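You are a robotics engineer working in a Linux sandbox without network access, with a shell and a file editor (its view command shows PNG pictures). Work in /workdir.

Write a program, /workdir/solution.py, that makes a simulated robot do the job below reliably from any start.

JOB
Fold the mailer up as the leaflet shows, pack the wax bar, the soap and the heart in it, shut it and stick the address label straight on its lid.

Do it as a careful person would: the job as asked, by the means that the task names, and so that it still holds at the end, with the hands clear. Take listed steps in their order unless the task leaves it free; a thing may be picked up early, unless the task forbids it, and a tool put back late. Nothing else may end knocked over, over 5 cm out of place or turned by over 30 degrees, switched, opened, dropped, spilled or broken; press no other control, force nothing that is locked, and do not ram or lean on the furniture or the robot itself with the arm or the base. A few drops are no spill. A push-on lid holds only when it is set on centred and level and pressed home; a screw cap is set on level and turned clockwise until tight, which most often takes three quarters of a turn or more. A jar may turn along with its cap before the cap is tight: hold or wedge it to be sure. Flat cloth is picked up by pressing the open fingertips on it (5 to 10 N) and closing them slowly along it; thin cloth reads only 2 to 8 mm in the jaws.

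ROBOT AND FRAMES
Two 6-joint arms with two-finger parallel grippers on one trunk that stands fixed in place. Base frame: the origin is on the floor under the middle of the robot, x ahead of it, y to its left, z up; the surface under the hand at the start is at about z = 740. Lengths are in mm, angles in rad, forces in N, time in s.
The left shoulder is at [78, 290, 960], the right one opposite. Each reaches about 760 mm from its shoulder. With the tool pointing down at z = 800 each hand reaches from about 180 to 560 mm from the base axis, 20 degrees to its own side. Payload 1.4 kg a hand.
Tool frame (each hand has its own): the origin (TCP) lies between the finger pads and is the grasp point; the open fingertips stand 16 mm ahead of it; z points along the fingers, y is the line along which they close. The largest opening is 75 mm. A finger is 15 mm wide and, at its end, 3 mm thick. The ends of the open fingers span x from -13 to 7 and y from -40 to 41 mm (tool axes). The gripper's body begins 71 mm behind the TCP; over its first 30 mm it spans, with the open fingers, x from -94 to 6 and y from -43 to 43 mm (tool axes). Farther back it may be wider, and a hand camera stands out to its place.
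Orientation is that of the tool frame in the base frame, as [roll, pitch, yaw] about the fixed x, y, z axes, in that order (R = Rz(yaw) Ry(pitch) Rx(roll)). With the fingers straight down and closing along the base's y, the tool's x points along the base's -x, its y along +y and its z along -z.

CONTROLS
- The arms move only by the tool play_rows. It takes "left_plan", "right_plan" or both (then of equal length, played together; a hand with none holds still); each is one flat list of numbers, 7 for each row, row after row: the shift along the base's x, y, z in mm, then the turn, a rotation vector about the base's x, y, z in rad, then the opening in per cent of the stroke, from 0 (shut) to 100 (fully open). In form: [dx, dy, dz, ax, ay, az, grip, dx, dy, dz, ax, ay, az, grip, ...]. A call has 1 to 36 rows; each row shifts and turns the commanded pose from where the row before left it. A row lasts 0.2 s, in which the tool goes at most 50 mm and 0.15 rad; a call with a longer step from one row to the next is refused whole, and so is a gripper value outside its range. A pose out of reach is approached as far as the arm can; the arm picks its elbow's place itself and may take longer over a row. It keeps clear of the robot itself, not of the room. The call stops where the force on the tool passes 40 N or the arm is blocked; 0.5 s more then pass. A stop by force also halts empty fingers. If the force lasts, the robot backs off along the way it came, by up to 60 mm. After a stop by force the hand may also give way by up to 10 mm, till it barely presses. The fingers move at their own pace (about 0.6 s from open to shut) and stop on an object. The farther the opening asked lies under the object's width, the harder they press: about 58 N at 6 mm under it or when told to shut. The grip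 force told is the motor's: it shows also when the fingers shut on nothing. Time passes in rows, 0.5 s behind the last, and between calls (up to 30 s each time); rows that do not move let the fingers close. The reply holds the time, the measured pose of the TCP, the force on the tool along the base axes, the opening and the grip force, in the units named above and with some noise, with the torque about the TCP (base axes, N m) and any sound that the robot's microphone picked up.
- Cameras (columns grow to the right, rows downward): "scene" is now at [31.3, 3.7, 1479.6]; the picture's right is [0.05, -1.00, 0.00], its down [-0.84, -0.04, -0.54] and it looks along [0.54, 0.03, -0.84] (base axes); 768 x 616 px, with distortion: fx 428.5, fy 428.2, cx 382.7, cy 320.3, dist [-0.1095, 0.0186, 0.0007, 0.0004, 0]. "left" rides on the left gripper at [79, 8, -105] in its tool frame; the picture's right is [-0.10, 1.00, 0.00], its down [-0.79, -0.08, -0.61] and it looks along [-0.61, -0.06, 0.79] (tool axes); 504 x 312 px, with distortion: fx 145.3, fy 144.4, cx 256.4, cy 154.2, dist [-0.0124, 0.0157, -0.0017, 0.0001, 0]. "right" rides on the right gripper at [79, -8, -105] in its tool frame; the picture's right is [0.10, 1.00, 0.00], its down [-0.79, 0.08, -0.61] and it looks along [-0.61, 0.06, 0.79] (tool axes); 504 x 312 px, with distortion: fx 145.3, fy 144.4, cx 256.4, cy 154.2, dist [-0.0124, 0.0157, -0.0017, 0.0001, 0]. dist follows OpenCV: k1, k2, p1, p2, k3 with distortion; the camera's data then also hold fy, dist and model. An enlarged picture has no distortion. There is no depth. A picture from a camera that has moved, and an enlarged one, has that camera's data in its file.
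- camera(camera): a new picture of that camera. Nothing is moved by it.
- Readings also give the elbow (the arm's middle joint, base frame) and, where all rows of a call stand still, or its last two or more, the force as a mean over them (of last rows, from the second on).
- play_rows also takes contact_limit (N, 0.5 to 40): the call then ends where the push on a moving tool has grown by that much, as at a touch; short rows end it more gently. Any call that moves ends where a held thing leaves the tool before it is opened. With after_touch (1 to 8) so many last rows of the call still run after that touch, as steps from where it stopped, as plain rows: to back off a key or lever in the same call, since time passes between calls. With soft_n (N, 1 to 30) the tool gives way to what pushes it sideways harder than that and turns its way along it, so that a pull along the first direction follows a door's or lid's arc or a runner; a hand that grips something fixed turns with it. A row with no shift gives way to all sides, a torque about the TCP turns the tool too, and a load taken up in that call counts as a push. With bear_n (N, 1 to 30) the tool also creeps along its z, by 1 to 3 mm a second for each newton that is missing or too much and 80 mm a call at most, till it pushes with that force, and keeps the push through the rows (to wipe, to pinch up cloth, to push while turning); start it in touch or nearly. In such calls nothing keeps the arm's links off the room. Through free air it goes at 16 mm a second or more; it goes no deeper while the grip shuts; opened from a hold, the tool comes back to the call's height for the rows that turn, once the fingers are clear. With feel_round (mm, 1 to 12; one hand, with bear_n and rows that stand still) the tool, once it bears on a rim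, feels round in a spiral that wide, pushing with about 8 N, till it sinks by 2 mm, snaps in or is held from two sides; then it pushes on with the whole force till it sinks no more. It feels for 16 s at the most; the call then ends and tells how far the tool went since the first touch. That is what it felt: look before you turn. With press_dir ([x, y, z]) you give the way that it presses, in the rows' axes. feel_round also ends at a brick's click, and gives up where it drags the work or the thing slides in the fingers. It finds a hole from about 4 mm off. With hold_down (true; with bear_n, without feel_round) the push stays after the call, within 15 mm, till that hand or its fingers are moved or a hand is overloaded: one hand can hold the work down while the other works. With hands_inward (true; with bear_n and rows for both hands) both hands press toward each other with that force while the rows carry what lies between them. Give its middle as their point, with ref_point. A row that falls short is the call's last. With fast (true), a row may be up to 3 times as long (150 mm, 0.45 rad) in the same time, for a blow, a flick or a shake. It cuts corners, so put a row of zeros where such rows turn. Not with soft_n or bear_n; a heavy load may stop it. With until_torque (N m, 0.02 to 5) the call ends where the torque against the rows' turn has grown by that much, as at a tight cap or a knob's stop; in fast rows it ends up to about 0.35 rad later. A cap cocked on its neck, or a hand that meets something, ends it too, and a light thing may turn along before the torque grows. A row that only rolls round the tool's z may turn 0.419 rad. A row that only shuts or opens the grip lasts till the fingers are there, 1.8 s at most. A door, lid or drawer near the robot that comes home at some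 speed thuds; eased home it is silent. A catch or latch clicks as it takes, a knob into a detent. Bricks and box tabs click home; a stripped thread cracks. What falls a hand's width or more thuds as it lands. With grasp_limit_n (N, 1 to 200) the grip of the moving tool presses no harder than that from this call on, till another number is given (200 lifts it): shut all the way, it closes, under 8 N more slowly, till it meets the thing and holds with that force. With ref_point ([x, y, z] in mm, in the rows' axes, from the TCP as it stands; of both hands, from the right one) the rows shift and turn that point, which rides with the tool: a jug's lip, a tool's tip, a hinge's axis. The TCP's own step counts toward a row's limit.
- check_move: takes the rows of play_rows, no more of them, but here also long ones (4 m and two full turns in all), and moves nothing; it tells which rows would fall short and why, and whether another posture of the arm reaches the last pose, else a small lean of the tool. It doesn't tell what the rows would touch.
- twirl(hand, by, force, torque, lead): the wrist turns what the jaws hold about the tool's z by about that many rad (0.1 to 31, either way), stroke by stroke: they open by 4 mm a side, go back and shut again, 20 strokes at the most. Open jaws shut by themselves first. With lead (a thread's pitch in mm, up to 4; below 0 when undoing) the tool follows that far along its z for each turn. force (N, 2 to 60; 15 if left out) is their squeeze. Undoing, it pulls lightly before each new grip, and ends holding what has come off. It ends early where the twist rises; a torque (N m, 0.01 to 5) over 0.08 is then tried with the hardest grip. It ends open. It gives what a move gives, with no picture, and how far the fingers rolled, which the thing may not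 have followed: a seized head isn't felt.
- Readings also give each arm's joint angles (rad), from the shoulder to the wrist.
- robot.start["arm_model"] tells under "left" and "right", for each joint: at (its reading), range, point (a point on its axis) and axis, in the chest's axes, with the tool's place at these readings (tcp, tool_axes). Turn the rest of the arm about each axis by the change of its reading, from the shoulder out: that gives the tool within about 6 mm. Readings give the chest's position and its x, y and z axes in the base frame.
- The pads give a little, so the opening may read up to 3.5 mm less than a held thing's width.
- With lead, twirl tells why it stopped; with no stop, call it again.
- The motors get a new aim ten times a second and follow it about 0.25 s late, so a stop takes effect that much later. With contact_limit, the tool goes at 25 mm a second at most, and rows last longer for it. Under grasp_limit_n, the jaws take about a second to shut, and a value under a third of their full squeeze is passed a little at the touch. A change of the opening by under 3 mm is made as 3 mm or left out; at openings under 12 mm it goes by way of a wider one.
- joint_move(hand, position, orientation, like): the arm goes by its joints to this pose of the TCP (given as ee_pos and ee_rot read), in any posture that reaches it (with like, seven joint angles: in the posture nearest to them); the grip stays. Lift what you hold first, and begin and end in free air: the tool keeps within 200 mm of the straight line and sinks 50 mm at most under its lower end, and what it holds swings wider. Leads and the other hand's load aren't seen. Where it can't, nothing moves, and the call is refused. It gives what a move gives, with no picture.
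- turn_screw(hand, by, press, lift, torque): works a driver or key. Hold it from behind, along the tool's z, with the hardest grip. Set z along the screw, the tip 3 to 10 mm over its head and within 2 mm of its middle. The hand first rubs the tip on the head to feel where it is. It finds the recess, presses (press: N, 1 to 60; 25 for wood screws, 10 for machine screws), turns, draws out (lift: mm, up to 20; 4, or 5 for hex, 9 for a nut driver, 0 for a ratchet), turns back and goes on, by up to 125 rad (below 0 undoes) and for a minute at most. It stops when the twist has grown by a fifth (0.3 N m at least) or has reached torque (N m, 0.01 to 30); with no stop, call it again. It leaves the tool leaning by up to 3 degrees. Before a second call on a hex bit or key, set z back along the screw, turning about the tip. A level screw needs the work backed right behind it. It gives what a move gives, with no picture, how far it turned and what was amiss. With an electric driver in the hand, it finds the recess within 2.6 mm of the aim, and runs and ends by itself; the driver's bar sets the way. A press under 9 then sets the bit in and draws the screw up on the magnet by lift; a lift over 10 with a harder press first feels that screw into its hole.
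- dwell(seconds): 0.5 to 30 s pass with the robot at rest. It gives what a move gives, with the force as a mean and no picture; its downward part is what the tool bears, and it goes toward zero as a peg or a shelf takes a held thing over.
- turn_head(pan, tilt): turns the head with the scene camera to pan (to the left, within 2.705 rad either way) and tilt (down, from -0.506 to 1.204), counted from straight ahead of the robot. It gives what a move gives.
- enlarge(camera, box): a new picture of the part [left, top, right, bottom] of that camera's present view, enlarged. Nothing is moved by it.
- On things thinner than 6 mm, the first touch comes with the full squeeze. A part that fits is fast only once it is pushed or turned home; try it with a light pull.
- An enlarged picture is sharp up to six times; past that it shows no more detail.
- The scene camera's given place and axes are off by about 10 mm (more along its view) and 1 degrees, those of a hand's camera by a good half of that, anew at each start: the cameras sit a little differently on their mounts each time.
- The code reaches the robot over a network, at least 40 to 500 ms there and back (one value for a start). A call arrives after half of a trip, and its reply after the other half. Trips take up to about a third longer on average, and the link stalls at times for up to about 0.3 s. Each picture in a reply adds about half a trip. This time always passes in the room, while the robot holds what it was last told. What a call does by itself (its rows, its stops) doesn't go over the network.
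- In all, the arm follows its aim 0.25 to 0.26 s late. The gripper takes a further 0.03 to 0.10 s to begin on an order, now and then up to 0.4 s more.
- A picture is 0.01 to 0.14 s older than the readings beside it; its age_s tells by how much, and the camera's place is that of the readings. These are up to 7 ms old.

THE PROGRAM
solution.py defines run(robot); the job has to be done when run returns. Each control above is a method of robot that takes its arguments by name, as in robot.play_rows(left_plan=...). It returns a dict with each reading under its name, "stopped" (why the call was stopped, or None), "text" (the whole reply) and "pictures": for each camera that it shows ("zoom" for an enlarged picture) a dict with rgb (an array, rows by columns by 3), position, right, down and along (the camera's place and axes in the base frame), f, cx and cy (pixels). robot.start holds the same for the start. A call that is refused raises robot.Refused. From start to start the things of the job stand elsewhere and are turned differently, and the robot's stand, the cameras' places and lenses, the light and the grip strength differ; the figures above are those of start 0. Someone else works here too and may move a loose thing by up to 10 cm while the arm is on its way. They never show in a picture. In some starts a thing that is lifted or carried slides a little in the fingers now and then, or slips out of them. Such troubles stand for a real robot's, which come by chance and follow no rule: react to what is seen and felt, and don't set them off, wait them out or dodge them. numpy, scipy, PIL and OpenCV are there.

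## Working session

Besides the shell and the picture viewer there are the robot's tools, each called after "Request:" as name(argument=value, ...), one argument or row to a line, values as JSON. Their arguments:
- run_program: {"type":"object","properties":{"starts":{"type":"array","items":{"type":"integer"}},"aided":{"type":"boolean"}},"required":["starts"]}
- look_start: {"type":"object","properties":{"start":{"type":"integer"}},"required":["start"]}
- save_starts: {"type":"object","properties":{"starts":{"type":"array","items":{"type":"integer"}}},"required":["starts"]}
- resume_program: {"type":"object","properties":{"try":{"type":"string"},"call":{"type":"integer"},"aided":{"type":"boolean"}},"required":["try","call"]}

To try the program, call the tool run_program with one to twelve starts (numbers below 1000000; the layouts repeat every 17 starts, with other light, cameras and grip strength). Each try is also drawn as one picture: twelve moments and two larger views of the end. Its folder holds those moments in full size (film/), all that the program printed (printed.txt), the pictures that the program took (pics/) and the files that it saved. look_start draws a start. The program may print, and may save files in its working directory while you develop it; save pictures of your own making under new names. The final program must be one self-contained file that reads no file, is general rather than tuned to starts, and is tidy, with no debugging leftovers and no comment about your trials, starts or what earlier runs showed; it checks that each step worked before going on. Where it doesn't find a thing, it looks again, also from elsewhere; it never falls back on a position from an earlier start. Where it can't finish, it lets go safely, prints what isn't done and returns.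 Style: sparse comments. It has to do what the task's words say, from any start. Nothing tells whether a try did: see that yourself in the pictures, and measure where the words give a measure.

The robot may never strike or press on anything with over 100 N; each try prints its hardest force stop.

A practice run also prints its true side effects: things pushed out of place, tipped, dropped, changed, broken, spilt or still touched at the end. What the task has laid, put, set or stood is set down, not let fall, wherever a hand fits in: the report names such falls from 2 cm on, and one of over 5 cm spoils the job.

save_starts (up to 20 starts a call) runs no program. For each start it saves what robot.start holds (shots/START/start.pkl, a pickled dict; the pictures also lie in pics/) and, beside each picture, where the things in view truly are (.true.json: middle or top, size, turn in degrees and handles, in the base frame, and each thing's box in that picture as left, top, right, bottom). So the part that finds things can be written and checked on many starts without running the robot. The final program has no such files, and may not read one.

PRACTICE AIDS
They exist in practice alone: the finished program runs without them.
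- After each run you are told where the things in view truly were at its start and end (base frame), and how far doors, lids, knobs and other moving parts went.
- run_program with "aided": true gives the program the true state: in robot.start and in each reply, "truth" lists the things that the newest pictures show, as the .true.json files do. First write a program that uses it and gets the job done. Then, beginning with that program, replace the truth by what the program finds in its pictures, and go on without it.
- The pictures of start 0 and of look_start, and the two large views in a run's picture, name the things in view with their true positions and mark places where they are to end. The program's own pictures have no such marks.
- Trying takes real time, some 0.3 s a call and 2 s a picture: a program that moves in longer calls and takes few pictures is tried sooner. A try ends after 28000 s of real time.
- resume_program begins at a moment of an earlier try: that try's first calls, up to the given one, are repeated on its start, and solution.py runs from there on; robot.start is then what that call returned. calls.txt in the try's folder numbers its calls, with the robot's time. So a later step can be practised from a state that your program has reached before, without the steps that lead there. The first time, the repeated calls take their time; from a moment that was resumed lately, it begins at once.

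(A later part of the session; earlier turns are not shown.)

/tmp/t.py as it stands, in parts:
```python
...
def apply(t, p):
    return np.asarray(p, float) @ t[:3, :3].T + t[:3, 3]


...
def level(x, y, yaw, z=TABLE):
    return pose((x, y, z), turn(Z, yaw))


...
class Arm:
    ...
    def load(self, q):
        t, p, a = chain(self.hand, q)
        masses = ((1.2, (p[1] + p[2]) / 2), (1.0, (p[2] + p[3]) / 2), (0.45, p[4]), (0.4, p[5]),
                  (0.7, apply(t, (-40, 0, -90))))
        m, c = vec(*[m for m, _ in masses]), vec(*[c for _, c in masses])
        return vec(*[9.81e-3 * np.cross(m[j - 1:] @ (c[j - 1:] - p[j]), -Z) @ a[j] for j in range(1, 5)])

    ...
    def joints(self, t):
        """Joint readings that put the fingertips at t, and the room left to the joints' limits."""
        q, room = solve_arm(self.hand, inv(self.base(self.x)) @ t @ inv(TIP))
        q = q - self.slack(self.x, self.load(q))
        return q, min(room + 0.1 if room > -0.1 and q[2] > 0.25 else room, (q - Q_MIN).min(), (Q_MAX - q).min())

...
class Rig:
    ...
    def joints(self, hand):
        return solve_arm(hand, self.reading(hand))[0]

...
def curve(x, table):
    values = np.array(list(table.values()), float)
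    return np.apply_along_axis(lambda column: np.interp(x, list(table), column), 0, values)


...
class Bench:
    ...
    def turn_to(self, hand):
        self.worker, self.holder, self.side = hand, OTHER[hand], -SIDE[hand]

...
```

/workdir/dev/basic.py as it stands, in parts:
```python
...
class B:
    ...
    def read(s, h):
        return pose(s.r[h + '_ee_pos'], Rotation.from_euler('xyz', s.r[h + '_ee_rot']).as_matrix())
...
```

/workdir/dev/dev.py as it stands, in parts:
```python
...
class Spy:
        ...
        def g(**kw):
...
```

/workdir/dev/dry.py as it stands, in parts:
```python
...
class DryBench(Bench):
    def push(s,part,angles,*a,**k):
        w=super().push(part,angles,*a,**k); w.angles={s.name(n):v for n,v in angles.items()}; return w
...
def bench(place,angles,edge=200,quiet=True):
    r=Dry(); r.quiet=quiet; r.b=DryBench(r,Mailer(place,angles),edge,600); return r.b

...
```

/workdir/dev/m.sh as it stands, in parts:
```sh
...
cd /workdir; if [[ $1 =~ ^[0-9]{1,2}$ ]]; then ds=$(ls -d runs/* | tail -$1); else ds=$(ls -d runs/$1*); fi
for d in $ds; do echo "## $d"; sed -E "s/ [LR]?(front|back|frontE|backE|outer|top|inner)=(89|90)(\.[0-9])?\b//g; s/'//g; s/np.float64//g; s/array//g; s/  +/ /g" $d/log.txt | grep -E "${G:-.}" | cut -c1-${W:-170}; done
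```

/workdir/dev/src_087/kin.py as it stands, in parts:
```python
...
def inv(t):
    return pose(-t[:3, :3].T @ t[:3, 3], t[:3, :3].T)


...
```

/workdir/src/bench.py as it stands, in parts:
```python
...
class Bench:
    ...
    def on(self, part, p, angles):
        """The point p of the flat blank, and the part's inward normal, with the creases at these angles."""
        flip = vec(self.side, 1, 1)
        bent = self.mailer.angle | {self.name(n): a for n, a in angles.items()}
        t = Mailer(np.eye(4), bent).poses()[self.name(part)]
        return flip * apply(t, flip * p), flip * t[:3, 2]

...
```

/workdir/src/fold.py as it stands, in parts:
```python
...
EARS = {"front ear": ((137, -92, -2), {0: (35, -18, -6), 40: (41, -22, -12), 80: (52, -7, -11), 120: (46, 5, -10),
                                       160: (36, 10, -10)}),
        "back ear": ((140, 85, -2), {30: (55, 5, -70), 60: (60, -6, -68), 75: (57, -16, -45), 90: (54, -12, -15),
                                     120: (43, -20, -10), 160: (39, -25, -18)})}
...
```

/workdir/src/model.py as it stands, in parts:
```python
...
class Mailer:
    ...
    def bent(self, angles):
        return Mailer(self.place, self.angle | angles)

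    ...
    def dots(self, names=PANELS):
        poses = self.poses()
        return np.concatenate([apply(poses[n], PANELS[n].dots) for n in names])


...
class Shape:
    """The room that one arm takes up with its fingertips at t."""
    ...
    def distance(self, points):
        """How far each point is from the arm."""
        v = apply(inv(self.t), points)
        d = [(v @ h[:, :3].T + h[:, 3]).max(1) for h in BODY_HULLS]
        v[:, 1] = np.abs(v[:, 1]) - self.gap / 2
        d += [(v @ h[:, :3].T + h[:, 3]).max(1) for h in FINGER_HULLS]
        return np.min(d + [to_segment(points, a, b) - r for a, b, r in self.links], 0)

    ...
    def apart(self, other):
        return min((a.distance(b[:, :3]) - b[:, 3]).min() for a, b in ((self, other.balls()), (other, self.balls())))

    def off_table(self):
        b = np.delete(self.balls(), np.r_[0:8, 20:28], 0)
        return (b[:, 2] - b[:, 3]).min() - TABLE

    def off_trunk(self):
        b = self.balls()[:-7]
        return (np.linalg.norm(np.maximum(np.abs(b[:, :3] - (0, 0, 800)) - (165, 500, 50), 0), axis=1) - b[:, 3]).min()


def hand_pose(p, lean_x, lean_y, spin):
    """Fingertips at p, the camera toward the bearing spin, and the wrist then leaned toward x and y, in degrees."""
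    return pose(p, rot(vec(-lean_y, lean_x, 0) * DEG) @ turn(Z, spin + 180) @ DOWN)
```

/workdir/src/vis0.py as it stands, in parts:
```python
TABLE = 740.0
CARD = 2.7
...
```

View /workdir/pics/a.png

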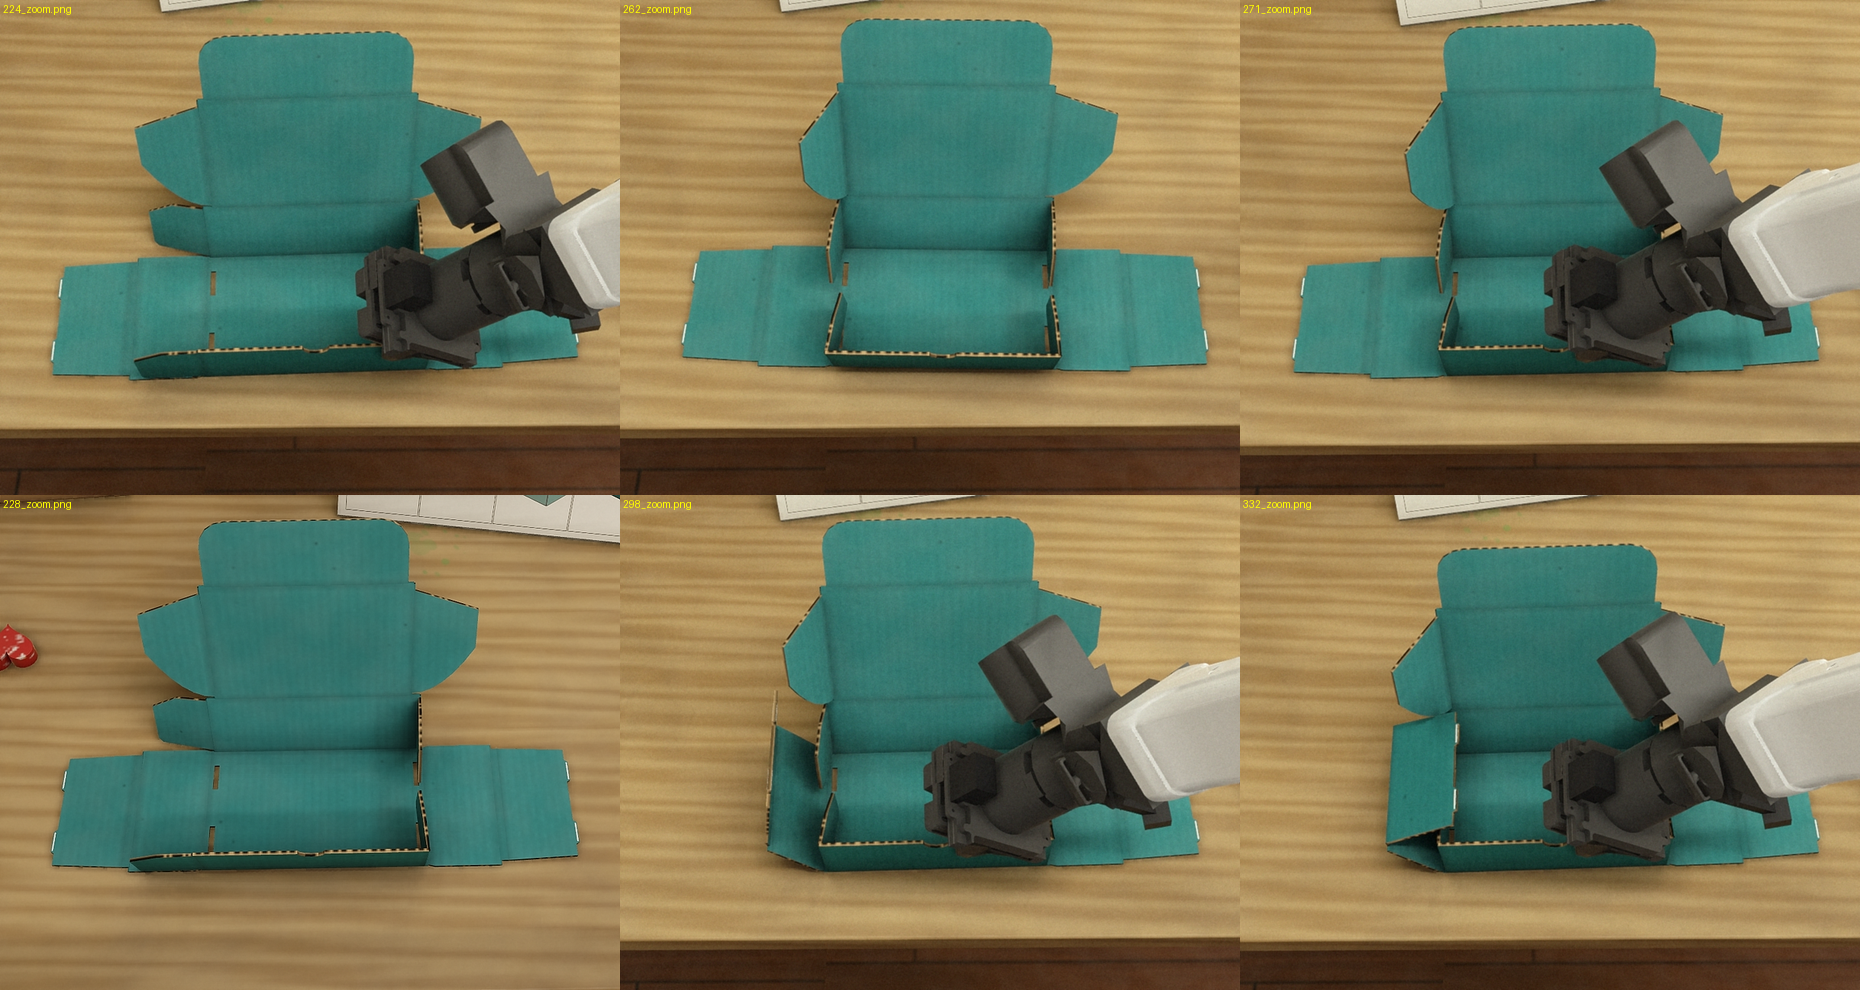

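```bash
cd /workdir && cat > dev/d40.py <<'EOF'
exec(open('/workdir/dev/dry.py').read())
def mk(hand,back):
    A={'front':87,'back':back,'left back ear':-18,'right back ear':-18,'left front ear':98,'right front ear':98}
    b=bench(level(400,45,-90) if hand==R else level(385,0,-90),A,edge=240,quiet=2); b.turn_to(hand); return b
if __name__=='__main__':
  p,leans=EARS['back ear']
  for hand,nom in ((L,74),(L,70),(R,84)):
    b=mk(hand,nom); print(hand,nom)
    for a in (-43,-18,0,15,30,45,60,75,90,105,120,135,150,160):
        w=b.push('back ear',{'back ear':a},p,curve(a,leans)); sh=Shape(b.rig.arm[hand],w.t,0)
        out=[]
        for back in (68,75,82,90,96):
            m=b.mailer.bent({'back':back}); out.append(sh.distance(m.dots([hand+' wing'])).min()-1.35)
        print(a,np.round(out),'table',round(sh.off_table()),'room',round(sh.room,2),np.degrees(b.rig.arm[hand].joints(w.t)[0]).round())
EOF
python3 dev/d40.py; cat src/shut.py; cat src/kin.py | sed -n 1,102p | grep -n "Q_M"
```

```text
left 74
-43 [16. 23. 28. 34. 43.] table 21 room 0.56 [  4.  66.  67.  48.  34. -16.]
-18 [22. 26. 31. 35. 38.] table 26 room 0.56 [  3.  62.  74.  47.  34. -19.]
0 [21. 25. 29. 34. 37.] table 29 room 0.56 [  3.  59.  79.  45.  34. -19.]
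15 [17. 21. 25. 30. 33.] table 33 room 0.56 [  3.  56.  84.  43.  34. -19.]
30 [11. 15. 18. 23. 26.] table 36 room 0.56 [  3.  54.  88.  41.  34. -18.]
45 [ 8. 10. 13. 16. 18.] table 36 room 0.53 [  4.  48. 101.  25.  32. -14.]
60 [ 8.  5.  6.  9. 11.] table 28 room 0.5 [  4.  43. 112.   8.  31.  -8.]
75 [20.  7. -2. -5. -8.] table 7 room 0.63 [  9.  33. 129. -18.  38. -19.]
90 [ 37.  24.  10.  -8. -14.] table 16 room 0.7 [ 14.  29. 130. -13.  42. -46.]
105 [ 42.  31.  19.   0. -13.] table 26 room 0.74 [ 19.  27. 133. -17.  51. -45.]
120 [44. 33. 22.  7. -7.] table 33 room 0.73 [ 24.  26. 133. -19.  61. -45.]
135 [ 39.  29.  19.   3. -10.] table 32 room 0.76 [ 26.  27. 132. -20.  64. -41.]
150 [ 33.  23.  12.  -3. -12.] table 31 room 0.79 [ 28.  29. 129. -21.  67. -38.]
160 [ 28.  18.   7.  -7. -13.] table 29 room 0.82 [ 28.  30. 128. -21.  69. -36.]
left 70
-43 [18. 25. 29. 35. 45.] table 18 room 0.56 [  4.  66.  67.  48.  34. -16.]
-18 [23. 27. 31. 36. 39.] table 24 room 0.56 [  3.  63.  73.  48.  34. -19.]
0 [22. 26. 30. 34. 38.] table 29 room 0.56 [  3.  59.  78.  46.  34. -19.]
15 [18. 22. 26. 30. 33.] table 33 room 0.56 [  3.  57.  83.  44.  34. -19.]
30 [11. 15. 19. 23. 26.] table 37 room 0.56 [  3.  54.  87.  41.  34. -18.]
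45 [ 8. 10. 13. 16. 19.] table 37 room 0.53 [  4.  48. 100.  26.  32. -14.]
60 [ 7.  5.  7. 10. 12.] table 30 room 0.5 [  4.  43. 111.   9.  31.  -8.]
75 [19.  5. -3. -6. -9.] table 9 room 0.63 [  9.  33. 129. -17.  38. -19.]
90 [ 35.  23.   7. -11. -13.] table 19 room 0.7 [ 14.  29. 129. -12.  42. -47.]
105 [ 41.  29.  17.  -3. -13.] table 28 room 0.75 [ 19.  27. 132. -16.  51. -45.]
120 [42. 31. 20.  5. -9.] table 35 room 0.74 [ 24.  26. 133. -18.  61. -45.]
135 [ 37.  27.  17.   0. -12.] table 34 room 0.77 [ 26.  27. 131. -20.  64. -41.]
150 [ 31.  21.  10.  -5. -12.] table 32 room 0.8 [ 28.  29. 129. -20.  67. -38.]
160 [ 26.  16.   5.  -9. -13.] table 30 room 0.83 [ 28.  30. 127. -21.  69. -36.]
right 84
-43 [14. 19. 24. 30. 39.] table 28 room 0.57 [ 9. 67. 63. 44. 34. -8.]
-18 [21. 25. 29. 33. 36.] table 29 room 0.56 [ 8. 63. 71. 41. 34. -9.]
0 [20. 24. 28. 33. 36.] table 31 room 0.56 [  8.  60.  77.  39.  34. -10.]
15 [16. 20. 24. 29. 32.] table 32 room 0.56 [ 8. 57. 82. 36. 34. -9.]
30 [10. 14. 17. 22. 25.] table 33 room 0.57 [ 9. 55. 87. 33. 34. -8.]
45 [ 9.  9. 12. 15. 18.] table 32 room 0.55 [ 10.  49. 100.  15.  33.  -3.]
60 [ 9.  5.  6.  9. 11.] table 22 room 0.54 [ 11.  45. 111.  -3.  33.   3.]
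75 [22. 10. -1. -6. -6.] table 0 room 0.71 [ 16.  37. 126. -25.  43. -10.]
90 [ 40.  28.  14.  -4. -13.] table 9 room 0.77 [ 21.  34. 126. -19.  46. -39.]
105 [46. 35. 24.  6. -7.] table 19 room 0.83 [ 26.  32. 127. -20.  56. -39.]
120 [48. 37. 27. 13. -1.] table 27 room 0.84 [ 30.  31. 127. -20.  65. -40.]
135 [43. 33. 23.  8. -4.] table 27 room 0.88 [ 32.  32. 124. -20.  68. -37.]
150 [37. 27. 16.  1. -9.] table 27 room 0.93 [ 33.  34. 122. -20.  71. -33.]
160 [ 32.  23.  11.  -3. -14.] table 27 room 0.96 [ 34.  35. 120. -19.  73. -32.]


def fold_tuck(b):
    rig, hand, a = b.rig, b.worker, b.mailer.angle
    flat = inv(b.mailer.bent({"back": 90, "lid": 0, "tuck": 0}).poses()["tuck"]) @ b.way((50, 59, 211), (50, 0, 0)).t

    def at(tuck, lid=0.0):
        return b.mailer.bent({"tuck": tuck, "lid": a["lid"] + lid}).poses()["tuck"] @ flat

    b.go(hand, Way(backed(at(a["tuck"]), 30, 15), 40))
    rig.move({hand: at(a["tuck"])}, 12)
    rig.grip(hand, 0, grasp_limit_n=25); Q(b, 'pinch', (0, 40, 190))
    rig.move({hand: [at(tuck, -tuck / 12) for tuck in np.linspace(a["tuck"], 93, 8)]}, 10)
    rig.ask("dwell", seconds=3); Q(b, 'over', (0, 40, 190)); S(b, 'over', (0, 20, 130))
    rig.move({hand: [at(75, -3), at(50)]}, 12); Q(b, 'back', (0, 40, 190))
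    b.leave(hand, 35, 15, gap=40)
    a["tuck"] = 45


def twist_wing(b):
    """Breaks the wing's crease in a pinch: a push on the flat wing would bend the lid instead."""
    rig, hand, now = b.rig, b.worker, b.mailer.angle[b.name("wing")]
    flat = b.push("wing", {"wing": 0}, (124, 192, CARD / 2), (57, -b.mailer.angle["lid"], 0)).t

    def at(angle):
        return about(b.mailer.crease(b.name("wing")), angle) @ flat

    b.go(hand, Way(backed(at(now), 40), 44))
    rig.move({hand: at(now)}, 12)
    rig.grip(hand, 0, grasp_limit_n=25); Q(b, 'pinch', (87 * b.side, 30, 130))
    rig.move({hand: [at(a) for a in np.linspace(now, 78, 6)] + [Way()] * 3}, 10); Q(b, 'twist', (87 * b.side, 30, 130))
    rig.move({hand: [at(55), at(38), Way(gap=30), Way(), backed(at(38), 40)]}, 12); Q(b, 'free', (87 * b.side, 30, 130))
    b.mailer.angle[b.name("wing")] = 35


def fold_wing(b, most):
    rig, hand = b.rig, b.worker

    def at(angle, force=0.0):
        tilt = curve(angle, {-25: 8, 0: 12, 30: 10, 120: -20, 155: -38})
        return b.push("wing", {"wing": angle}, (133, 180, -2), (57, tilt, 0), force)

    if b.mailer.angle[b.name("wing")] < 30:
        twist_wing(b)
    now = b.mailer.angle[b.name("wing")]
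    b.go(hand, Way(backed(at(now - 30).t, 35), 0))
    rig.move({hand: [at(now - 30), at(now, 0.7)]}, 12)
    b.fold(hand, [at(a, curve(a, {45: 1.5, 75: 2.6, 100: 1.9})) for a in (*range(50, most - 7, 15), most) if a > now]); S(b, 'wing', (0, 20, 130))
    rig.move({hand: [at(a) for a in (most - 12, 120, 95)] + [backed(at(80).t, 30, 10)]}, 14); Q(b, 'rest', (87 * b.side, 30, 130))
    b.mailer.angle[b.name("wing")] = 90


def lead_lid(b):
    """Wedges the corner of lid and tuck between the fingers and leads it down, the tuck behind the front wall."""
    rig, hand = b.rig, b.worker

    def corner(lid, tuck, across=0.0, along=0.0, gap=None):
        """The front finger on the tuck, pushing across and along the lid, and the rear one on the lid or a gap away."""
        def tips(angle):
            angles = {"lid": lid, "tuck": angle}
            return b.on("lid", (10, 210.9, 0), angles)[0], b.on("tuck", (10, 278.9, 0), angles)[0]

        rear, front = tips(max(tuck, 112))
        span, normal = rear - front, b.on("lid", Z, {"lid": lid})[1]
        gap = gap or np.linalg.norm(span)
        force, slope = across * normal + along * np.cross(X, normal), math.degrees(math.atan2(span[2], span[1]))
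        way = b.way(tips(tuck)[1] + gap / 2 * unit(span), (33, 0, 0), force, gap)
        way.t = pose(way.t[:3, 3], turn(b.mailer.place[:3, 0], slope) @ way.t[:3, :3])
        return way

    lid = b.mailer.angle["lid"]
    b.approach(hand, Way(backed(corner(lid, 22, gap=66).t, 10, 10), 66))
    rig.move({hand: [corner(lid, 35, gap=66), corner(lid + 1, 60, 0.5, 1.5, 66), corner(lid + 3, 85, 0, 3, 64), corner(lid + 4, 106, 0, 4, 58)]}, 8); V(b, 'pushed', False)
    rig.move({hand: [corner(lid + 4, 112, 0, 4)] * 3 + [corner(lid + 4, 121, 0, 3)] * 5}, grasp_limit_n=25); V(b, 'wedged', False)
    rig.move({hand: [corner(a, 121, 2.2, curve(a, {20: 3.0, 60: 1.5})) for a in np.linspace(lid + 4, 68, 7)[1:]]}, 6); V(b, 'led', False)


def press_lid(b):
    """Presses the lid with the rear finger while the front one clears the front wall. Tells whether it went home."""
    rig, hand = b.rig, b.worker

    def pressing(lid, force, gap=62):
        return b.push("lid", {"lid": lid}, (10, 205, 0), (22, -25, 0), force, gap=gap, off=(0, -gap / 2, 0))

    if b.parked(hand):
        b.approach(hand, pressing(45, 0))
    else:
        rig.move({hand: pressing(70, 2.5, 42)}, 6); V(b, 'swung', False)
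    rig.move({hand: [pressing(a, f) for a, f in ((71, 2.5), (72, 2.5), (80, 3.5), (90, 4))]}, 6); V(b, 'down', False)
    for f in (8, 14):
        rig.move({hand: Way(force=-f * Z)}); Q(b, 'f', (0, -50, 60))
    rig.ask("dwell", seconds=3)
    height = rig.tip(hand)[2] - TABLE
    b.leave(hand); Q(b, 'off', (0, -50, 60))
    return height < 60
63:Q_MIN = vec(-2.583, -1.535, 0.035, -1.535, 0.035, -2.059)
64:Q_MAX = vec(3.019, 2.059, 3.054, 1.535, 3.106, 2.059)
101:    room = min((q - Q_MIN).min(), (Q_MAX - q).min(), (a + b - d) / 100)
```

```bash
cd /workdir && cat > dev/d41.py <<'EOF'
__name__='x'
exec(open('/workdir/dev/d40.py').read())
import itertools,pickle,time
P=eval(sys.argv[1]); tag=sys.argv[2]
AS=(-18,15,30,45,60,75,90,105,120,140,160)
G=(np.arange(40,81,5),np.arange(-50,21,5),np.arange(-120,31,10))
cases=[(L,72),(R,84)]
res={}
t0=time.time()
for ci,(hand,nom) in enumerate(cases):
    b=mk(hand,nom); arm=b.rig.arm[hand]
    ho=b.holder; grab=b.push("front", {}, (-58, -96, CARD / 2), (-40, 0, 180)); osh=Shape(b.rig.arm[ho],grab.t,3)
    for a in AS:
        backs=(68,74,80,86,92) if a<=90 else (66,72,78,84)
        wing=np.concatenate([b.mailer.bent({'back':k}).dots([hand+' wing','lid'])[::2] for k in backs])
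        m=b.mailer.bent({hand+' back ear':a})
        w0=b.push('back ear',{'back ear':a},P,(50,0,0)); tip=w0.t[:3,3]
        wing=wing[np.linalg.norm(wing-tip,axis=1)<200]
        ear=m.dots([hand+' back ear','back']); r=np.linalg.norm(ear-tip,axis=1); ear,re_=ear[r>14],r[r>14]
        fe=m.dots([hand+' front ear']); 
        M=np.full([len(g) for g in G]+[6],-99.)
        for idx in itertools.product(*[range(len(g)) for g in G]):
            lean=[g[i] for g,i in zip(G,idx)]
            if np.hypot(*lean[:2])>82: continue
            w=b.push('back ear',{'back ear':a},P,lean); sh=Shape(arm,w.t,0)
            if sh.room<0.15: continue
            tb=sh.off_table()
            if tb<5: continue
            e=(sh.distance(ear)-1.35-np.minimum(8,.1*re_-1)).min()
            if e<-1.5: continue
            M[idx]=(sh.distance(wing).min()-1.35,tb,e,sh.distance(fe).min()-1.35,sh.room,sh.off_trunk())
        res[ci,a]=M
        print(hand,a,round(time.time()-t0),flush=True)
pickle.dump((AS,G,res),open(f'/tmp/ear_{tag}.pkl','wb'))
EOF
(timeout 550 python3 dev/d41.py '(140,85,-2)' a > /tmp/a.txt 2>&1 &) ; timeout 550 python3 dev/d41.py '(140,97,-2)' b | tail -2; tail -2 /tmp/a.txt
```

```text
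right 140 83
right 160 86
right 140 65
right 160 68
```

```bash
cd /workdir && cat > dev/d42.py <<'EOF'
import pickle,sys,numpy as np
from scipy import ndimage
for tag in sys.argv[1:]:
    AS,G,res=pickle.load(open(f'/tmp/ear_{tag}.pkl','rb'))
    sc={a:np.min([np.min([res[c,a][...,0],res[c,a][...,1]+3,res[c,a][...,3]+6,res[c,a][...,5]],0) for c in (0,1)],0) for a in AS}
    print(tag,[ (a,round(sc[a].max())) for a in AS])
    for size in ((3,3,3),(3,5,5),(5,5,7)):
        V=[sc[AS[0]]]
        for a in AS[1:]: V.append(np.minimum(sc[a],ndimage.maximum_filter(V[-1],size,mode='constant',cval=-99)))
        idx=np.unravel_index(V[-1].argmax(),V[-1].shape); path=[idx]
        for v,a in zip(V[-2::-1],AS[-2::-1]):
            sl=tuple(slice(max(0,i-s//2),i+s//2+1) for i,s in zip(path[-1],size))
            sub=v[sl]+0.01*sc[a][sl]; j=np.unravel_index(sub.argmax(),sub.shape); path.append(tuple(s.start+k for s,k in zip(sl,j)))
        print(size,round(V[-1].max(),1),[(a,tuple(int(g[i]) for g,i in zip(G,p)),round(sc[a][p])) for a,p in zip(AS,path[::-1])])
EOF
python3 dev/d42.py a b
```

```text
a [(-18, 23), (15, 32), (30, 33), (45, 33), (60, 31), (75, 29), (90, 24), (105, 20), (120, 17), (140, 14), (160, 7)]
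(3, 3, 3) 6.5 [(-18, (45, -40, 30), 16), (15, (45, -35, 30), 27), (30, (50, -35, 30), 25), (45, (50, -40, 30), 20), (60, (50, -35, 30), 20), (75, (55, -35, 30), 16), (90, (55, -30, 30), 12), (105, (50, -25, 20), 9), (120, (45, -20, 10), 15), (140, (40, -20, 20), 14), (160, (45, -25, 10), 6)]
(3, 5, 5) 6.6 [(-18, (45, -40, 30), 16), (15, (45, -35, 30), 27), (30, (50, -35, 30), 25), (45, (50, -40, 30), 20), (60, (50, -35, 30), 20), (75, (55, -35, 30), 16), (90, (55, -25, 30), 15), (105, (50, -15, 10), 17), (120, (45, -20, -10), 17), (140, (45, -25, -10), 12), (160, (40, -35, -20), 7)]
(5, 5, 7) 6.6 [(-18, (45, -40, 30), 16), (15, (45, -35, 30), 27), (30, (50, -35, 30), 25), (45, (50, -40, 30), 20), (60, (50, -35, 30), 20), (75, (55, -35, 30), 16), (90, (55, -25, 30), 15), (105, (45, -15, 0), 18), (120, (45, -20, -10), 17), (140, (45, -25, -10), 12), (160, (40, -35, -20), 7)]
b [(-18, 32), (15, 37), (30, 36), (45, 34), (60, 31), (75, 27), (90, 24), (105, 23), (120, 22), (140, 18), (160, 12)]
(3, 3, 3) 12.4 [(-18, (50, -45, 30), 20), (15, (50, -40, 30), 29), (30, (45, -35, 30), 28), (45, (40, -35, 20), 27), (60, (45, -35, 10), 27), (75, (40, -35, 0), 26), (90, (45, -30, 0), 21), (105, (45, -25, -10), 23), (120, (40, -25, -10), 21), (140, (40, -30, -20), 16), (160, (40, -35, -20), 12)]
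(3, 5, 5) 12.4 [(-18, (50, -45, 30), 20), (15, (50, -40, 30), 29), (30, (50, -35, 30), 29), (45, (50, -35, 30), 30), (60, (45, -35, 10), 27), (75, (40, -35, 0), 26), (90, (40, -35, -10), 24), (105, (45, -25, -10), 23), (120, (40, -25, 0), 22), (140, (40, -30, -20), 16), (160, (40, -35, -20), 12)]
(5, 5, 7) 12.4 [(-18, (50, -45, 30), 20), (15, (50, -40, 30), 29), (30, (50, -35, 30), 29), (45, (50, -35, 30), 30), (60, (50, -30, 30), 31), (75, (50, -30, 20), 27), (90, (40, -35, -10), 24), (105, (50, -25, 0), 22), (120, (40, -20, 30), 22), (140, (40, -25, 10), 16), (160, (40, -35, -20), 12)]
```

```bash
cd /workdir && cat > dev/d42.py <<'EOF'
__name__='x'
exec(open('/workdir/dev/d40.py').read())
import pickle,itertools
b=mk(L,72)
LIM={-18:-.25,15:0.05,30:.15}
for tag in sys.argv[1:]:
    AS,G,res=pickle.load(open(f'/tmp/ear_{tag}.pkl','rb'))
    sc={a:np.min([np.min([res[c,a][...,0],res[c,a][...,1]+3,res[c,a][...,3]+6,res[c,a][...,5]],0) for c in (0,1)],0) for a in AS}
    un={}
    for a in AS:
        n=b.on('back ear',Z,{'back ear':a})[1]
        un[a]=np.array([[hand_pose((0,0,0),x,y,0)[:3,2]@n for y in G[1]] for x in G[0]])
        sc[a][un[a]<LIM.get(a,.25)]=-99
    print(tag,[ (a,round(sc[a].max()),[int(g[i]) for g,i in zip(G,np.unravel_index(sc[a].argmax(),sc[a].shape))]) for a in AS])
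    for size in ((3,3,3),(3,5,5),(5,5,7)):
        V=[sc[AS[0]]]
        for a in AS[1:]: V.append(np.minimum(sc[a]+(a>130)*10,ndimage.maximum_filter(V[-1],size,mode='constant',cval=-99)))
        idx=np.unravel_index(V[-1].argmax(),V[-1].shape); path=[idx]
        for v,a in zip(V[-2::-1],AS[-2::-1]):
            sl=tuple(slice(max(0,i-s//2),i+s//2+1) for i,s in zip(path[-1],size))
            sub=v[sl]+0.01*sc[a][sl]; j=np.unravel_index(sub.argmax(),sub.shape); path.append(tuple(s.start+k for s,k in zip(sl,j)))
        print(size,round(V[-1].max(),1),[(a,tuple(int(g[i]) for g,i in zip(G,p)),round(sc[a][p]),round(un[a][p[:2]],2)) for a,p in zip(AS,path[::-1])])
EOF
python3 dev/d42.py a b | sed 's/np.float64//g'
```

```text
a [(-18, -99, [40, -50, -120]), (15, 28, [55, 5, -90]), (30, 29, [60, 0, -90]), (45, 31, [55, -20, -110]), (60, 30, [50, -30, -120]), (75, 29, [40, -45, -120]), (90, 24, [55, -35, -120]), (105, 20, [45, -20, -10]), (120, 17, [45, -20, -10]), (140, 14, [40, -20, 20]), (160, 7, [40, -35, -20])]
(3, 3, 3) -99.0 [(-18, (40, -50, -120), -99, (-0.94)), (15, (40, -45, -120), -99, (-0.59)), (30, (40, -40, -120), -99, (-0.34)), (45, (45, -35, -120), -99, (0.0)), (60, (50, -30, -120), 30, (0.34)), (75, (50, -35, -120), 27, (0.53)), (90, (55, -35, -120), 24, (0.77)), (105, (55, -40, -120), 17, (0.89)), (120, (50, -45, -120), 10, (0.95)), (140, (45, -50, -120), 5, (0.99)), (160, (40, -50, -120), -4, (0.95))]
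(3, 5, 5) -99.0 [(-18, (55, -10, -110), -99, (-0.55)), (15, (60, 0, -90), 28, (0.07)), (30, (60, -10, -90), 28, (0.18)), (45, (55, -20, -110), 31, (0.26)), (60, (50, -30, -120), 30, (0.34)), (75, (50, -35, -120), 27, (0.53)), (90, (55, -35, -120), 24, (0.77)), (105, (55, -35, -120), 18, (0.89)), (120, (50, -40, -120), 12, (0.94)), (140, (45, -50, -120), 5, (0.99)), (160, (40, -50, -120), -4, (0.95))]
(5, 5, 7) -99.0 [(-18, (50, -10, -120), -99, (-0.56)), (15, (60, 0, -90), 28, (0.07)), (30, (60, -10, -80), 29, (0.18)), (45, (55, -20, -110), 31, (0.26)), (60, (50, -30, -120), 30, (0.34)), (75, (50, -35, -120), 27, (0.53)), (90, (55, -35, -120), 24, (0.77)), (105, (55, -35, -120), 18, (0.89)), (120, (60, -35, -120), 16, (0.98)), (140, (50, -45, -120), 6, (0.98)), (160, (40, -50, -120), -4, (0.95))]
b [(-18, 25, [60, 15, -60]), (15, 34, [60, 0, -90]), (30, 34, [65, 0, -90]), (45, 33, [60, -25, -110]), (60, 31, [50, -30, 30]), (75, 27, [50, -30, 20]), (90, 24, [40, -35, -10]), (105, 23, [45, -25, -10]), (120, 22, [40, -20, 30]), (140, 18, [40, -25, 20]), (160, 12, [40, -35, -20])]
(3, 3, 3) -3.6 [(-18, (60, 15, -40), 12, (-0.21)), (15, (60, 10, -30), 1, (0.21)), (30, (60, 5, -20), -2, (0.36)), (45, (60, 0, -10), -4, (0.5)), (60, (60, -5, 0), 1, (0.64)), (75, (55, -10, 10), 2, (0.71)), (90, (50, -15, 0), 2, (0.76)), (105, (45, -20, -10), 19, (0.8)), (120, (40, -25, -20), 15, (0.83)), (140, (40, -30, -30), 4, (0.88)), (160, (40, -35, -40), -6, (0.85))]
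(3, 5, 5) 10.5 [(-18, (60, 15, -60), 25, (-0.21)), (15, (65, 5, -80), 32, (0.17)), (30, (65, -5, -90), 33, (0.28)), (45, (65, -15, -100), 32, (0.41)), (60, (60, -25, -110), 28, (0.49)), (75, (55, -35, -120), 24, (0.59)), (90, (50, -45, -110), 15, (0.69)), (105, (45, -45, -90), 14, (0.8)), (120, (40, -45, -70), 11, (0.88)), (140, (40, -45, -50), 11, (0.96)), (160, (40, -45, -50), 5, (0.92))]
(5, 5, 7) 11.2 [(-18, (60, 15, -60), 25, (-0.21)), (15, (60, 5, -90), 33, (0.14)), (30, (65, -5, -90), 33, (0.28)), (45, (65, -15, -100), 32, (0.41)), (60, (60, -25, -110), 28, (0.49)), (75, (60, -35, -120), 24, (0.64)), (90, (50, -45, -110), 15, (0.69)), (105, (40, -45, -80), 14, (0.76)), (120, (40, -40, -50), 11, (0.88)), (140, (40, -35, -30), 14, (0.91)), (160, (40, -45, -50), 5, (0.92))]
```

```bash
cd /workdir && cat > dev/d43.py <<'EOF'
__name__='x'
exec(open('/workdir/dev/d40.py').read())
KN=(0,30,50,70,90,120,160)
AS=(-43,-18,0,15,30,40,50,60,70,80,90,105,120,140,160)
cases=[]
for hand,nom in ((L,72),(R,84)):
    b=mk(hand,nom); grab=b.push("front", {}, (-58, -96, CARD / 2), (-40, 0, 180)); osh=Shape(b.rig.arm[b.holder],grab.t,3)
    wings={a:np.concatenate([b.mailer.bent({'back':k}).dots([hand+' wing','lid'])[::2] for k in ((68,75,82,89) if a<=90 else (66,73,80))]) for a in AS}
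    wings={a:w[(w[:,2]<TABLE+170)&(np.abs(apply(inv(b.mailer.place),w)[:,0]*b.side-100)<60)] for a,w in wings.items()}
    cases.append((b,hand,osh,wings))
def margins(P,leans,full=False):
    out=[]
    for b,hand,osh,wings in cases:
        for a in AS:
            w=b.push('back ear',{'back ear':a},P,curve(a,leans)); sh=Shape(b.rig.arm[hand],w.t,0)
            m=b.mailer.bent({hand+' back ear':max(a,-18)}); tip=w.t[:3,3]
            n=b.mailer.place[:3,:3]@(b.on('back ear',Z,{'back ear':a})[1]*(b.side,1,1))
            out.append((a,sh.distance(wings[a]).min()-1.35,sh.off_table(),sh.distance(m.dots([hand+' front ear'])).min()-1.35,sh.room*100,sh.off_trunk(),sh.apart(osh) if a>100 or full else 99,100*w.t[:3,2]@n))
    return np.array(out)
if len(sys.argv)>1 and sys.argv[1]=='show':
    print(margins(eval(sys.argv[2]),eval(sys.argv[3]),True).round().astype(int)); sys.exit()
py=float(sys.argv[1])
old=np.array([curve(a,EARS['back ear'][1]) for a in KN])
x0=np.array([(55,8,-70),(58,0,-78),(58,-16,-85),(53,-30,-75),(48,-33,-45),(43,-24,-12),(39,-28,-18)],float)
def res(x):
    x=x.reshape(-1,3); M=margins((140,py,-2),dict(zip(KN,x))); a=M[:,0]
    want=np.column_stack([np.where(a<=90,22,14),17+0*a,12+0*a,30+0*a,20+0*a,25+0*a,np.interp(a,(-43,-18,15,30,60),(-70,-28,15,30,45))])
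    return np.concatenate([(np.maximum(want-M[:,1:],0)*(1,1,1,.5,1,1,.5)).ravel(),0.03*(x-old).ravel(),(np.diff(x,axis=0)/np.diff(KN)[:,None]*(3,3,1.5)).ravel()])
f=optimize.least_squares(res,x0.ravel(),diff_step=None,x_scale=10,max_nfev=25,jac='2-point',method='trf')
leans={k:tuple(int(round(v)) for v in r) for k,r in zip(KN,f.x.reshape(-1,3))}; print(py,f.cost,leans); print(margins((140,py,-2),leans,True).round().astype(int))
EOF
(timeout 550 python3 dev/d43.py 85 > /tmp/a.txt 2>&1 &) ; timeout 550 python3 dev/d43.py 93; sleep 5; cat /tmp/a.txt;  python3 dev/d43.py show '(140,85,-2)' '{30: (55, 5, -70), 60: (60, -6, -68), 75: (57, -16, -45), 90: (54, -12, -15),120: (43, -20, -10), 160: (39, -25, -18)}'
```

```text
93.0 50.24163412192412 {0: (61, 10, -67), 30: (65, -4, -72), 50: (63, -19, -81), 70: (54, -40, -101), 90: (42, -49, -109), 120: (20, -30, -39), 160: (26, -37, -29)}
[[-43  26  18 101  37 236 217 -60]
 [-18  30  23  95  42 221 212 -28]
 [  0  29  27  86  46 208 204  -1]
 [ 15  29  29  78  43 186 197  13]
 [ 30  26  28  68  39 163 186  29]
 [ 40  27  28  60  43 143 179  36]
 [ 50  26  26  51  48 125 174  43]
 [ 60  25  28  41  63 105 168  44]
 [ 70  25  26  34  43  90 162  48]
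 [ 80  22  28  28  36  81 147  53]
 [ 90  21  27  22  29  70 132  59]
 [105  17  36  16  58  85 103  66]
 [120  13  70  17  86 117  41  64]
 [140  16  56  24  83 128  33  81]
 [160  16  41  27  80 145  30  86]
 [-43  22  26  97  35 246 209 -53]
 [-18  28  28  90  45 230 205 -18]
 [  0  26  29  81  45 216 201   9]
 [ 15  27  29  72  43 193 192  23]
 [ 30  28  26  62  42 170 185  37]
 [ 40  27  24  55  48 150 180  42]
 [ 50  28  21  47  56 132 175  47]
 [ 60  29  22  37  67 111 171  48]
 [ 70  29  19  28  37  95 163  50]
 [ 80  29  20  21  33  82 147  54]
 [ 90  27  19  14  30  71 131  59]
 [105  24  29   7  69  91 103  63]
 [120  20  63   9 101 123  40  57]
 [140  23  51  18  98 135  29  71]
 [160  22  39  23  96 152  26  75]]
85.0 55.208470821013506 {0: (57, 10, -80), 30: (64, -2, -84), 50: (61, -18, -92), 70: (51, -35, -103), 90: (35, -50, -112), 120: (37, -19, -3), 160: (24, -24, -6)}
[[-43  23  16  95  37 236 216 -59]
 [-18  30  21  91  47 220 212 -28]
 [  0  30  25  83  51 207 206  -3]
 [ 15  32  25  74  47 186 199  13]
 [ 30  34  23  64  41 165 188  31]
 [ 40  34  26  56  45 144 184  36]
 [ 50  30  28  48  51 124 179  41]
 [ 60  27  32  39  65 107 173  44]
 [ 70  25  34  32  58  93 163  47]
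 [ 80  22  31  25  47  82 141  48]
 [ 90  22  24  16  35  68 119  50]
 [105  13  29  13  60  97  96  71]
 [120  23  49  21  78 167  55  77]
 [140  21  58  14  87 170  36  76]
 [160  13  65  17  97 175  24  73]
 [-43  20  24  93  32 247 210 -50]
 [-18  28  26  87  48 231 208 -17]
 [  0  29  27  79  52 217 204   9]
 [ 15  32  24  70  47 195 195  23]
 [ 30  34  20  60  43 174 190  39]
 [ 40  34  22  53  50 152 186  42]
 [ 50  33  22  44  58 133 181  47]
 [ 60  28  26  36  74 115 174  48]
 [ 70  28  27  26  58 100 161  50]
 [ 80  25  23  20  48  90 140  49]
 [ 90  27  16  13  38  71 120  50]
 [105  18  21   9  72 104  93  69]
 [120  29  42  11  90 170  57  70]
 [140  25  53   9 101 175  39  65]
 [160  18  63  13 114 182  24  59]]
[[-43  18  20  98  56 226 218 -64]
 [-18  22  25  94  56 211 215 -35]
 [  0  21  29  86  56 198 209 -11]
 [ 15  18  33  77  56 187 200  11]
 [ 30  11  36  66  56 176 189  32]
 [ 40   8  37  59  54 164 185  42]
 [ 50   7  36  52  52 152 178  53]
 [ 60   5  29  44  50 141 171  63]
 [ 70  -5  13  35  58 135 165  68]
 [ 80  -7   9  30  66 148 136  74]
 [ 90  -6  17  29  70 178 113  80]
 [105  22  27  24  74 168  90  82]
 [120  24  34  20  73 161  68  83]
 [140  19  33  12  77 161  53  83]
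 [160   9  30  11  83 164  47  76]
 [-43  14  28  95  57 237 214 -55]
 [-18  21  29  90  56 221 209 -24]
 [  0  20  31  82  56 208 204   1]
 [ 15  16  32  72  56 196 196  23]
 [ 30  10  33  61  57 185 191  42]
 [ 40   9  32  54  55 172 185  51]
 [ 50   7  31  47  54 160 181  59]
 [ 60   5  22  39  54 149 176  68]
 [ 70  -5   5  31  65 143 166  71]
 [ 80  -4   1  26  73 156 133  76]
 [ 90  -1   9  22  77 174 112  80]
 [105  27  19  16  83 166  90  79]
 [120  30  27  11  84 161  68  77]
 [140  24  27   8  90 164  52  73]
 [160  14  27   8  96 169  45  64]]
```

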